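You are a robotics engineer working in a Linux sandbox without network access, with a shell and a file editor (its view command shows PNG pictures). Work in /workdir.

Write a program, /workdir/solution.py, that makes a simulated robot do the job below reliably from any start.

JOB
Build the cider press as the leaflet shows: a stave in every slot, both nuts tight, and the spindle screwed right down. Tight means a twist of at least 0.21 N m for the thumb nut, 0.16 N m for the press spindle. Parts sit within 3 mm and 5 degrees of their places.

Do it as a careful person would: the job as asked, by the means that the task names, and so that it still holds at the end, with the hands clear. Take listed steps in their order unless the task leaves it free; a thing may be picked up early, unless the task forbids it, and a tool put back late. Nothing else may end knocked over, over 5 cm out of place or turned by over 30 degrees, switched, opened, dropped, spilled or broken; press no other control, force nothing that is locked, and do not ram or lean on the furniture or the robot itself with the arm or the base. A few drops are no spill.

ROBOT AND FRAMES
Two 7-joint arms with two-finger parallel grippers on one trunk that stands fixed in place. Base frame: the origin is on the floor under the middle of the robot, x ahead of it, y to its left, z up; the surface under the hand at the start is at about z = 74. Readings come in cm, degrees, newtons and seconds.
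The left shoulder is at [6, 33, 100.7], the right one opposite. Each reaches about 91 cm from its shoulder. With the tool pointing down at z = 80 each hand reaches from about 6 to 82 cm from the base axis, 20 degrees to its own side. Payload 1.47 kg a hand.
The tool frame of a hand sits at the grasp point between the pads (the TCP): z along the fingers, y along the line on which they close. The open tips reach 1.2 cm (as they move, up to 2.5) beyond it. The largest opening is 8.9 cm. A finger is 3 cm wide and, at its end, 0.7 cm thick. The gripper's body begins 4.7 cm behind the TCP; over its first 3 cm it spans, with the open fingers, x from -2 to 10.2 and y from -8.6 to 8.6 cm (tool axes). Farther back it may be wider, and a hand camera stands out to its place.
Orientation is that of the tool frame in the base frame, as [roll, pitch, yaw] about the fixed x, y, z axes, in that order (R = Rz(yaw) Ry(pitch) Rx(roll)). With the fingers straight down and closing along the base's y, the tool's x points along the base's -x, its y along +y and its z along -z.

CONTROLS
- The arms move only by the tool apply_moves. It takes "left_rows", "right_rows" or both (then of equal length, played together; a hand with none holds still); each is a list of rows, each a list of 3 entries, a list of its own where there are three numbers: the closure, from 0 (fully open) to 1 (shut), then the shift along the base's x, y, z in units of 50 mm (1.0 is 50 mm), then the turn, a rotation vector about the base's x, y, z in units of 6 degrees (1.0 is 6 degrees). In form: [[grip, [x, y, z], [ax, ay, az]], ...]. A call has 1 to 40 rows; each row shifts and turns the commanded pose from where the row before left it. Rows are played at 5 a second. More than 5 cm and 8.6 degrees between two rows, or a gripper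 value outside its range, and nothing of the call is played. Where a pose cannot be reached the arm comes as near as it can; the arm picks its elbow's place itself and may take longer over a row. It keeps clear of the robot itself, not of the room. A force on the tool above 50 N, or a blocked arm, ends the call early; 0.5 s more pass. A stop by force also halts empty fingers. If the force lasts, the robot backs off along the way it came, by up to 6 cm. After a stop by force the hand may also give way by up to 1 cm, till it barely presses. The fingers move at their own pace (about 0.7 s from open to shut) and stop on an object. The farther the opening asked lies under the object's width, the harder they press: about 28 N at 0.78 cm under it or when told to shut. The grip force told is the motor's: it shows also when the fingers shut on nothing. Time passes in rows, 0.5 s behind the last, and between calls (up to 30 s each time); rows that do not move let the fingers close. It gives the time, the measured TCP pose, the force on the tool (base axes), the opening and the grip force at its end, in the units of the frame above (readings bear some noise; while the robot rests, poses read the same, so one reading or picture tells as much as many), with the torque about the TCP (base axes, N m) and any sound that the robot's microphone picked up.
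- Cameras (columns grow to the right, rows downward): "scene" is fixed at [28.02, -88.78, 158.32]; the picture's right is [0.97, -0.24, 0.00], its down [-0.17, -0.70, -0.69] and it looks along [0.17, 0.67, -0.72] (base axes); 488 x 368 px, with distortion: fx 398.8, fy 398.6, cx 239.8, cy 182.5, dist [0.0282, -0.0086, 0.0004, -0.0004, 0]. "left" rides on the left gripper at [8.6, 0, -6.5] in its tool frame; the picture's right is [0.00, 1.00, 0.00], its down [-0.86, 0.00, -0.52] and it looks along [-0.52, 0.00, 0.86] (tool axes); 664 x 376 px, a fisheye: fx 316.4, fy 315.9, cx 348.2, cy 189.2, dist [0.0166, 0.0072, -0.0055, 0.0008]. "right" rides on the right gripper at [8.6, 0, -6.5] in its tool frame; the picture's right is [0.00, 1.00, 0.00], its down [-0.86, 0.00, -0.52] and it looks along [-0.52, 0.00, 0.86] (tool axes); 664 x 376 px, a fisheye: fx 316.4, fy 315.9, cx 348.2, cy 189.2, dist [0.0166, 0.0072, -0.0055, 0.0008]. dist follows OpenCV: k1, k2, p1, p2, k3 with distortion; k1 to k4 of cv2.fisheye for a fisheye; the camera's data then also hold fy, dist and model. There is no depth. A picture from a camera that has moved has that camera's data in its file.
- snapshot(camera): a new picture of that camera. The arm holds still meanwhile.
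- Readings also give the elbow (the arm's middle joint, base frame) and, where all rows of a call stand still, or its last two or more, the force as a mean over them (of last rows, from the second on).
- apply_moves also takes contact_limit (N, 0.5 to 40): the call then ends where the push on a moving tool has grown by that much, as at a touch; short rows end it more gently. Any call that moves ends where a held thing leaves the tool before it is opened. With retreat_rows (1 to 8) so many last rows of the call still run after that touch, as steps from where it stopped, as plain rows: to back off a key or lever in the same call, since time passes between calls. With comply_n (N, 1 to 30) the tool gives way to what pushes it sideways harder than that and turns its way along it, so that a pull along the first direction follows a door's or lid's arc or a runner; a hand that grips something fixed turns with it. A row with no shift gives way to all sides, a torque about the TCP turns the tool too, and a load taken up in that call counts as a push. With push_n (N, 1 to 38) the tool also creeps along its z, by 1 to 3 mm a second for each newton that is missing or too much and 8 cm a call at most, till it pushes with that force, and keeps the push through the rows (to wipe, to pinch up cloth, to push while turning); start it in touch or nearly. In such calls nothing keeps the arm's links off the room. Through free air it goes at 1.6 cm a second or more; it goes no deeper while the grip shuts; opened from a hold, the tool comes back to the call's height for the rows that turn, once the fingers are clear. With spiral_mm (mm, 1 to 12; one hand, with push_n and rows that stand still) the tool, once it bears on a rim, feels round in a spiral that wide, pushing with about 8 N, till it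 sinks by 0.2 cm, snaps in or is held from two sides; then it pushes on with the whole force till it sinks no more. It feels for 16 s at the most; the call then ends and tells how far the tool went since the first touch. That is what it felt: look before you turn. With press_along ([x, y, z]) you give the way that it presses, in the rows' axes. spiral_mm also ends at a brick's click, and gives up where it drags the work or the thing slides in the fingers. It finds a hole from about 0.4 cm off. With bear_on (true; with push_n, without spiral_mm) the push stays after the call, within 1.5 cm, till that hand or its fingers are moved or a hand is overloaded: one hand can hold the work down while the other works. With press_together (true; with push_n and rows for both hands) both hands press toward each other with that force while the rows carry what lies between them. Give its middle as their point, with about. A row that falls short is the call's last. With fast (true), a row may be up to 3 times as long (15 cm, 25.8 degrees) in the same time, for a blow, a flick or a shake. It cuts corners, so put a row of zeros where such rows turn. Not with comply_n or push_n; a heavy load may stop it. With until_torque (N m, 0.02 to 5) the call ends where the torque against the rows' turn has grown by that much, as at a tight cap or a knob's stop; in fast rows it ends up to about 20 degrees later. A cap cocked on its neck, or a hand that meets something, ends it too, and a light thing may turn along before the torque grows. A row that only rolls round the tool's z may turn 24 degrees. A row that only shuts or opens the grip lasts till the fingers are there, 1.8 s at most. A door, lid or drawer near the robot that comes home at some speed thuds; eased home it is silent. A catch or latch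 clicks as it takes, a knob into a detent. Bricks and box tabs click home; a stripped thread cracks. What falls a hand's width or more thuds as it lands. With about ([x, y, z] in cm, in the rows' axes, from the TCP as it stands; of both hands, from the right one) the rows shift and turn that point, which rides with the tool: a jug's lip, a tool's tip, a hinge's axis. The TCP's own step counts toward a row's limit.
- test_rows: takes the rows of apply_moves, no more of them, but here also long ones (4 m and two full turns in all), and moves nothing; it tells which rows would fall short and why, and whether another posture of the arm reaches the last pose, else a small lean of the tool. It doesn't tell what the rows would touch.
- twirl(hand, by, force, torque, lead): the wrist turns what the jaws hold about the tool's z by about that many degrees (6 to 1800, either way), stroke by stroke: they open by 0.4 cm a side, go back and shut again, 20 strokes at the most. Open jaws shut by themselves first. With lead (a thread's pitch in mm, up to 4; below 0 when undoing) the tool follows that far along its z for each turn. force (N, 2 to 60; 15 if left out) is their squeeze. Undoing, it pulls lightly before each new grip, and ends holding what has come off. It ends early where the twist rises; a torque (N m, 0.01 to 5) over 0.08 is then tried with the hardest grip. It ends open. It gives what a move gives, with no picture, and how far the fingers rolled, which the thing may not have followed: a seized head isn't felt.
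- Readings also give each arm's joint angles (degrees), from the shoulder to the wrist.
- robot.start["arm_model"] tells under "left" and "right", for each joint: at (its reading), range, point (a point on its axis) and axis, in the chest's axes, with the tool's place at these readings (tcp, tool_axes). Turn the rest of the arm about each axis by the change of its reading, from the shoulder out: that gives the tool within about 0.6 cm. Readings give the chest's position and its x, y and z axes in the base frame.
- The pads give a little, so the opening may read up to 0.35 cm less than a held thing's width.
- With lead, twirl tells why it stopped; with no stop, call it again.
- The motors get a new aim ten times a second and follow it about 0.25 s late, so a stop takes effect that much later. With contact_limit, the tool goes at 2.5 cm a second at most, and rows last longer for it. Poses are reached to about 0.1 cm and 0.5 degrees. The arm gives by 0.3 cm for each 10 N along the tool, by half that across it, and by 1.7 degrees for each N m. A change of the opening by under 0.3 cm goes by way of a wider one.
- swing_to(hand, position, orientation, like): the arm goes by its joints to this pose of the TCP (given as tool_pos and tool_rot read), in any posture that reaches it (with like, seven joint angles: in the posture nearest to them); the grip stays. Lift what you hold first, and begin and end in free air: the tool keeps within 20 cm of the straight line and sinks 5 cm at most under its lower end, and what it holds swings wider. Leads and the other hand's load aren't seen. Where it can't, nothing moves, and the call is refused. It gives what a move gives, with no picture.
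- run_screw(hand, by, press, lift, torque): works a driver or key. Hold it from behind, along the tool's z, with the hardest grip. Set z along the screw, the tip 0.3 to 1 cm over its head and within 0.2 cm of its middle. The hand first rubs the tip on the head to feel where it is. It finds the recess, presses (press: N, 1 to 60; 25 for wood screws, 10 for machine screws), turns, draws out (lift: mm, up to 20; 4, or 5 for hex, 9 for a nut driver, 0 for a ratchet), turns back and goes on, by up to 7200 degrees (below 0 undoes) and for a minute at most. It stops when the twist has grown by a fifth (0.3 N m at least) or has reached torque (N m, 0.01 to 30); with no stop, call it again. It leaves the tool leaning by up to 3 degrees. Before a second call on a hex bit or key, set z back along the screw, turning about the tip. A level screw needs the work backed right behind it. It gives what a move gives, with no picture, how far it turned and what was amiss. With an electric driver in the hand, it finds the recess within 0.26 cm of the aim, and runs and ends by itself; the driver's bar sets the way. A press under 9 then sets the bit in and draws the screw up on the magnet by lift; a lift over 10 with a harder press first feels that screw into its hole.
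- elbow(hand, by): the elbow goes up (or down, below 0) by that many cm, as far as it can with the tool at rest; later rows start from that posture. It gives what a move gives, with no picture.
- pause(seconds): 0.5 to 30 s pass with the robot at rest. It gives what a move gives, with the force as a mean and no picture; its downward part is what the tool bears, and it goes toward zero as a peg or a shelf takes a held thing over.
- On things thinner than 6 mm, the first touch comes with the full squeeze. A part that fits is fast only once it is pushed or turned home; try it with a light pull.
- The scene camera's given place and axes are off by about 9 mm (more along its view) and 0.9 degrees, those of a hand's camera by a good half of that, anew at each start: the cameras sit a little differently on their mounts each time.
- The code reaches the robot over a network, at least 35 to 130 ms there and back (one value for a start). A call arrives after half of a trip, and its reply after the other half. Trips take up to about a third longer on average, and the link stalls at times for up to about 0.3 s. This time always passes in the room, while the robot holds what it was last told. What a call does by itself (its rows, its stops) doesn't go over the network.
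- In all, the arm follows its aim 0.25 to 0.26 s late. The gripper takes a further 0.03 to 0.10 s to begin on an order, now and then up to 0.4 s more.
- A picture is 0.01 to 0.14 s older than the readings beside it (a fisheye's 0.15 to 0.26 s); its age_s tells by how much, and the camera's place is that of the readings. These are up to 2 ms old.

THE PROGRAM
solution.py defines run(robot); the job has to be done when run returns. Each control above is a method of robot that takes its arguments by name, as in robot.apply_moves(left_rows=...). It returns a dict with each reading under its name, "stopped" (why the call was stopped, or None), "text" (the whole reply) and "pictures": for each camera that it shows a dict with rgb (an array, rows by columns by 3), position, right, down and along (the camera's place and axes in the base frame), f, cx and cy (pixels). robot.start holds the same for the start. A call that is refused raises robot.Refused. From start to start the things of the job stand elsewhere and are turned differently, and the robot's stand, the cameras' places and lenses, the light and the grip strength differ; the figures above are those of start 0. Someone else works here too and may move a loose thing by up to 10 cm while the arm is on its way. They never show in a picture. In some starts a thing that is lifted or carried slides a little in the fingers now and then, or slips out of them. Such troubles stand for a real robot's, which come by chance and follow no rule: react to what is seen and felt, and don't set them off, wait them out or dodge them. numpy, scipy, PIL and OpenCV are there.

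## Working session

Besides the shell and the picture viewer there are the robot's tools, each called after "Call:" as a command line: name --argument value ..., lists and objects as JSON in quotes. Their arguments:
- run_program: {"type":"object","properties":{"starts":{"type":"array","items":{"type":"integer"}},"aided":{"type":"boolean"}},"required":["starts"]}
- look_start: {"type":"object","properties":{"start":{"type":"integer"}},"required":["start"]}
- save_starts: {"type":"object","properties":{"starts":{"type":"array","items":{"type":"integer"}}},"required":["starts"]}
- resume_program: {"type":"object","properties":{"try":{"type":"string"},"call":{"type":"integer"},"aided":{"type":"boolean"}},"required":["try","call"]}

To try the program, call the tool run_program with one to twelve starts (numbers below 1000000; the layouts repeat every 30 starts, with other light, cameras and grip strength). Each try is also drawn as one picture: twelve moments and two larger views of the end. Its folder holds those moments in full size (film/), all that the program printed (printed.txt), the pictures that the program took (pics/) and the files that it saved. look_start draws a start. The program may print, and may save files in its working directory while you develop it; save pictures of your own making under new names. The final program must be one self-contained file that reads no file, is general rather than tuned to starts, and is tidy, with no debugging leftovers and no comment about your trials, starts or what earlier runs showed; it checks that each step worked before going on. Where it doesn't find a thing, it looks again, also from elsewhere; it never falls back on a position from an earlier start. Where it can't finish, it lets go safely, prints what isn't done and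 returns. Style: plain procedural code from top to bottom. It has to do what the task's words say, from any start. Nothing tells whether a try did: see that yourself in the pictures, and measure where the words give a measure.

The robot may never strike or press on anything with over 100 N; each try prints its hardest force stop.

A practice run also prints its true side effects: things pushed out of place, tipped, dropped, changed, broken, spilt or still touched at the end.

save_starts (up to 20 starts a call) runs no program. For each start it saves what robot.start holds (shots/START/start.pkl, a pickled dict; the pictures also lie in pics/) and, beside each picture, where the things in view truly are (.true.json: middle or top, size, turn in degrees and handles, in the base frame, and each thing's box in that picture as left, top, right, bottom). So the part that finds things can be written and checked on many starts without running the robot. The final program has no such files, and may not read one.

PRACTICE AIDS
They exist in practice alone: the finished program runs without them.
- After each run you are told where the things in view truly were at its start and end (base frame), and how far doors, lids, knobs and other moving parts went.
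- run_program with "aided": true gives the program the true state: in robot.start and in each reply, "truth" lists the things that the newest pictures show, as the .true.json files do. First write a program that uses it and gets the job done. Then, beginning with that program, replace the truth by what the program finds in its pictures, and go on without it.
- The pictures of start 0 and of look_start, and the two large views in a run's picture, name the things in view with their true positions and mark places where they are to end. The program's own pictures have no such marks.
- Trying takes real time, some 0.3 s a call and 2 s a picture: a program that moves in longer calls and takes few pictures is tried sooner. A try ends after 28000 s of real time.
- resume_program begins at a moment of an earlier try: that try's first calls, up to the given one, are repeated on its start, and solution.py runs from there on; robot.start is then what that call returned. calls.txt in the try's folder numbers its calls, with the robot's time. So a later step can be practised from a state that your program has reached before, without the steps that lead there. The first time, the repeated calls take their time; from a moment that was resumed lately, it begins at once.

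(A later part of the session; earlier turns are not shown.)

View /workdir/dev/ends041.png

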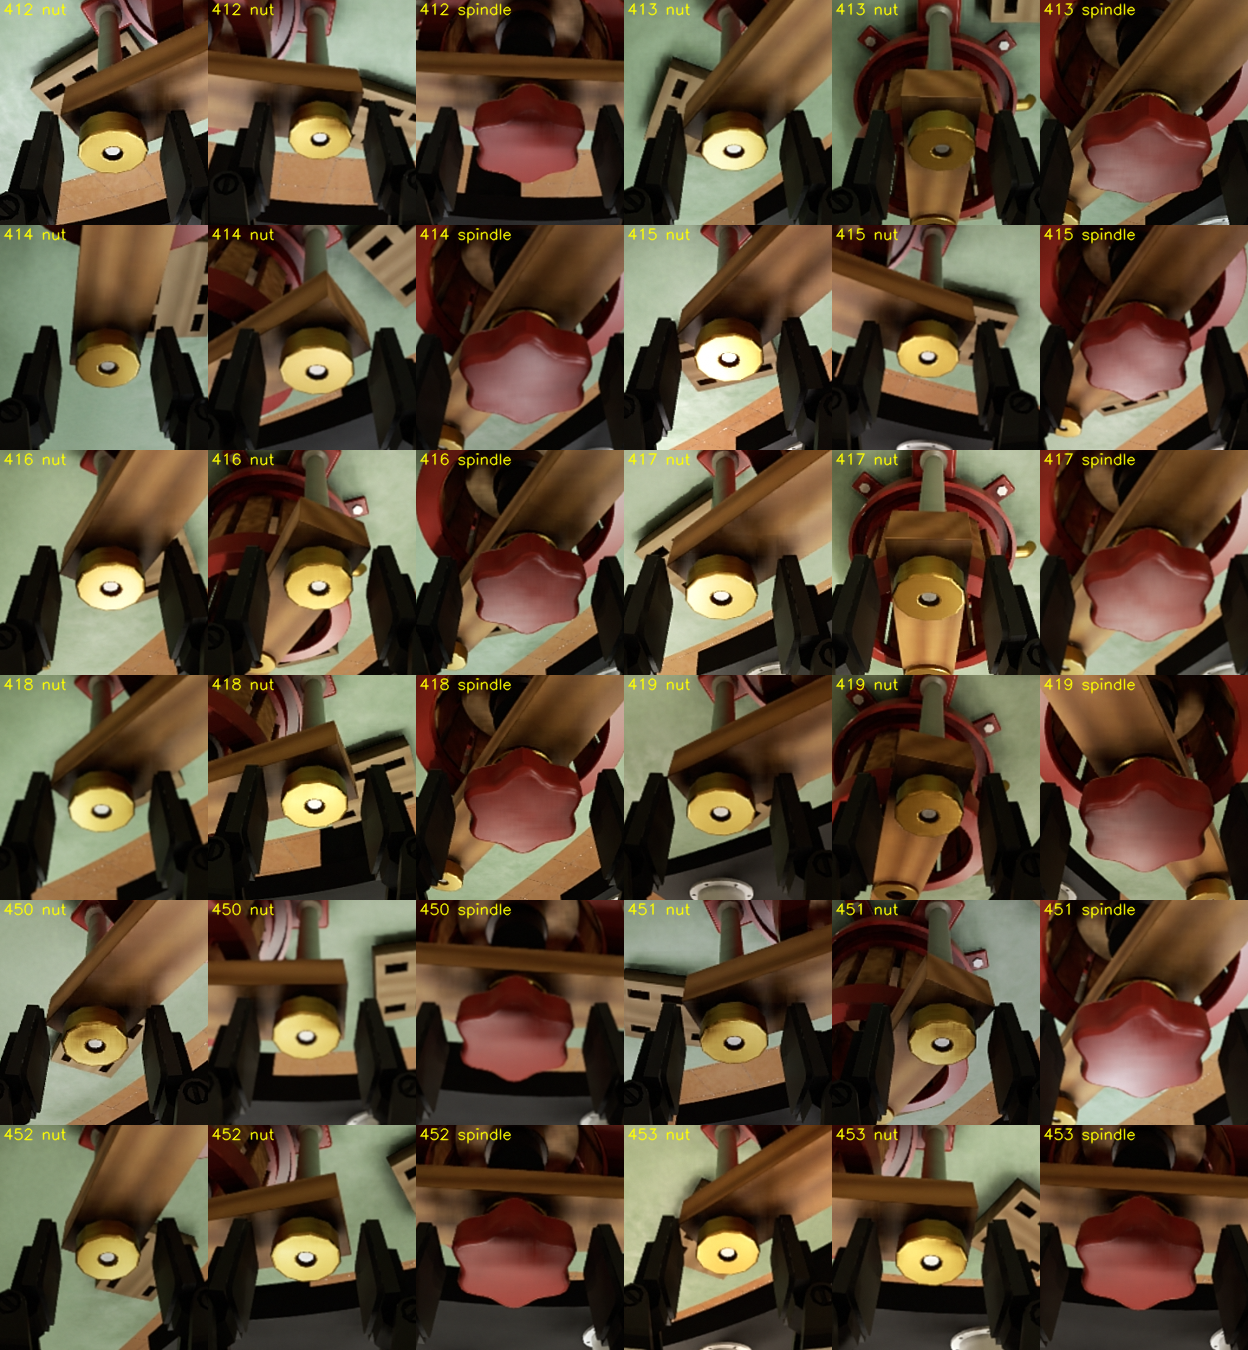

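```bash
cd /workdir && cmp solution.py runs/041_start453/solution.py && echo "identical to the file that ran"; python3 dev/lint.py | grep -v 'UNDEFINED top'; grep -nE "dev_|DEV|pickle|open\(|truth|\.load|imread|imwrite|sleep|trial|earlier run|start [0-9]" solution.py; echo "--- imports, prints, comments"; grep -nE "^(import|from) |print\(|#" solution.py | cut -c1-150
```

```text
identical to the file that ran
unused top ['run']
long [] False False
--- imports, prints, comments
6:import contextlib
7:import functools
8:import itertools
10:import cv2
11:import numpy as np
12:from scipy import ndimage
13:from scipy.spatial.transform import Rotation
36:# ---------------------------------------------------------------- poses
112:# ---------------------------------------------------------------- shapes
273:# Limits of log(red / green), log(green / blue) and log(green), each less the table's.
302:# What is seen of a part from above once it is in the press.
306:# ---------------------------------------------------------------- room to move
420:# ---------------------------------------------------------------- moving
510:    # From a posture that is far off, the robot finds its way only in stages.
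527:# ---------------------------------------------------------------- seeing
748:# ---------------------------------------------------------------- seeing a part that lies anyhow
832:# ---------------------------------------------------------------- finding things
979:# ---------------------------------------------------------------- choosing grips
981:# width: between the pads; band: the heights on the part that they may hold; spots: where, in its plan;
982:# step: the turn from one equal grip to the next; lead: how far it slides into its place.
993:# For a part that has tipped over: the width, the grip's turns about the part's z, y and z again, places on the
994:# part's axis, and the band of heights over such a place.
1228:# ---------------------------------------------------------------- keeping track of parts
1265:    # Of poses that fit alike, one that rests on something wins, and then an upright one.
1338:# ---------------------------------------------------------------- handling parts
1361:    # The pads centre the part and set it square, so only errors in their own plane remain.
1366:        # A part that the pads are to tilt can swing round only as it is lifted.
1372:        # Pads that shut on its wall swing it a little.
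1466:        # It is on the staves or the stem already, and is only slid to the middle, taking them along.
1517:# ---------------------------------------------------------------- screwing
1539:        # A stop short of the end is a thread that jams: it is eased by half a turn.
1549:# ---------------------------------------------------------------- the job
1574:            print('Trying again, as %s.' % mishap)
1598:        # It goes a little past the middle, to take up the play on the stem.
1607:    # Parts that go on the stem draw the plate with them, so they are aimed between it and the middle of the base.
1652:        print('The press is built.')
1654:        print('Stopping, as %s. Not done: %s.' % (trouble, ', '.join(undone)))
```

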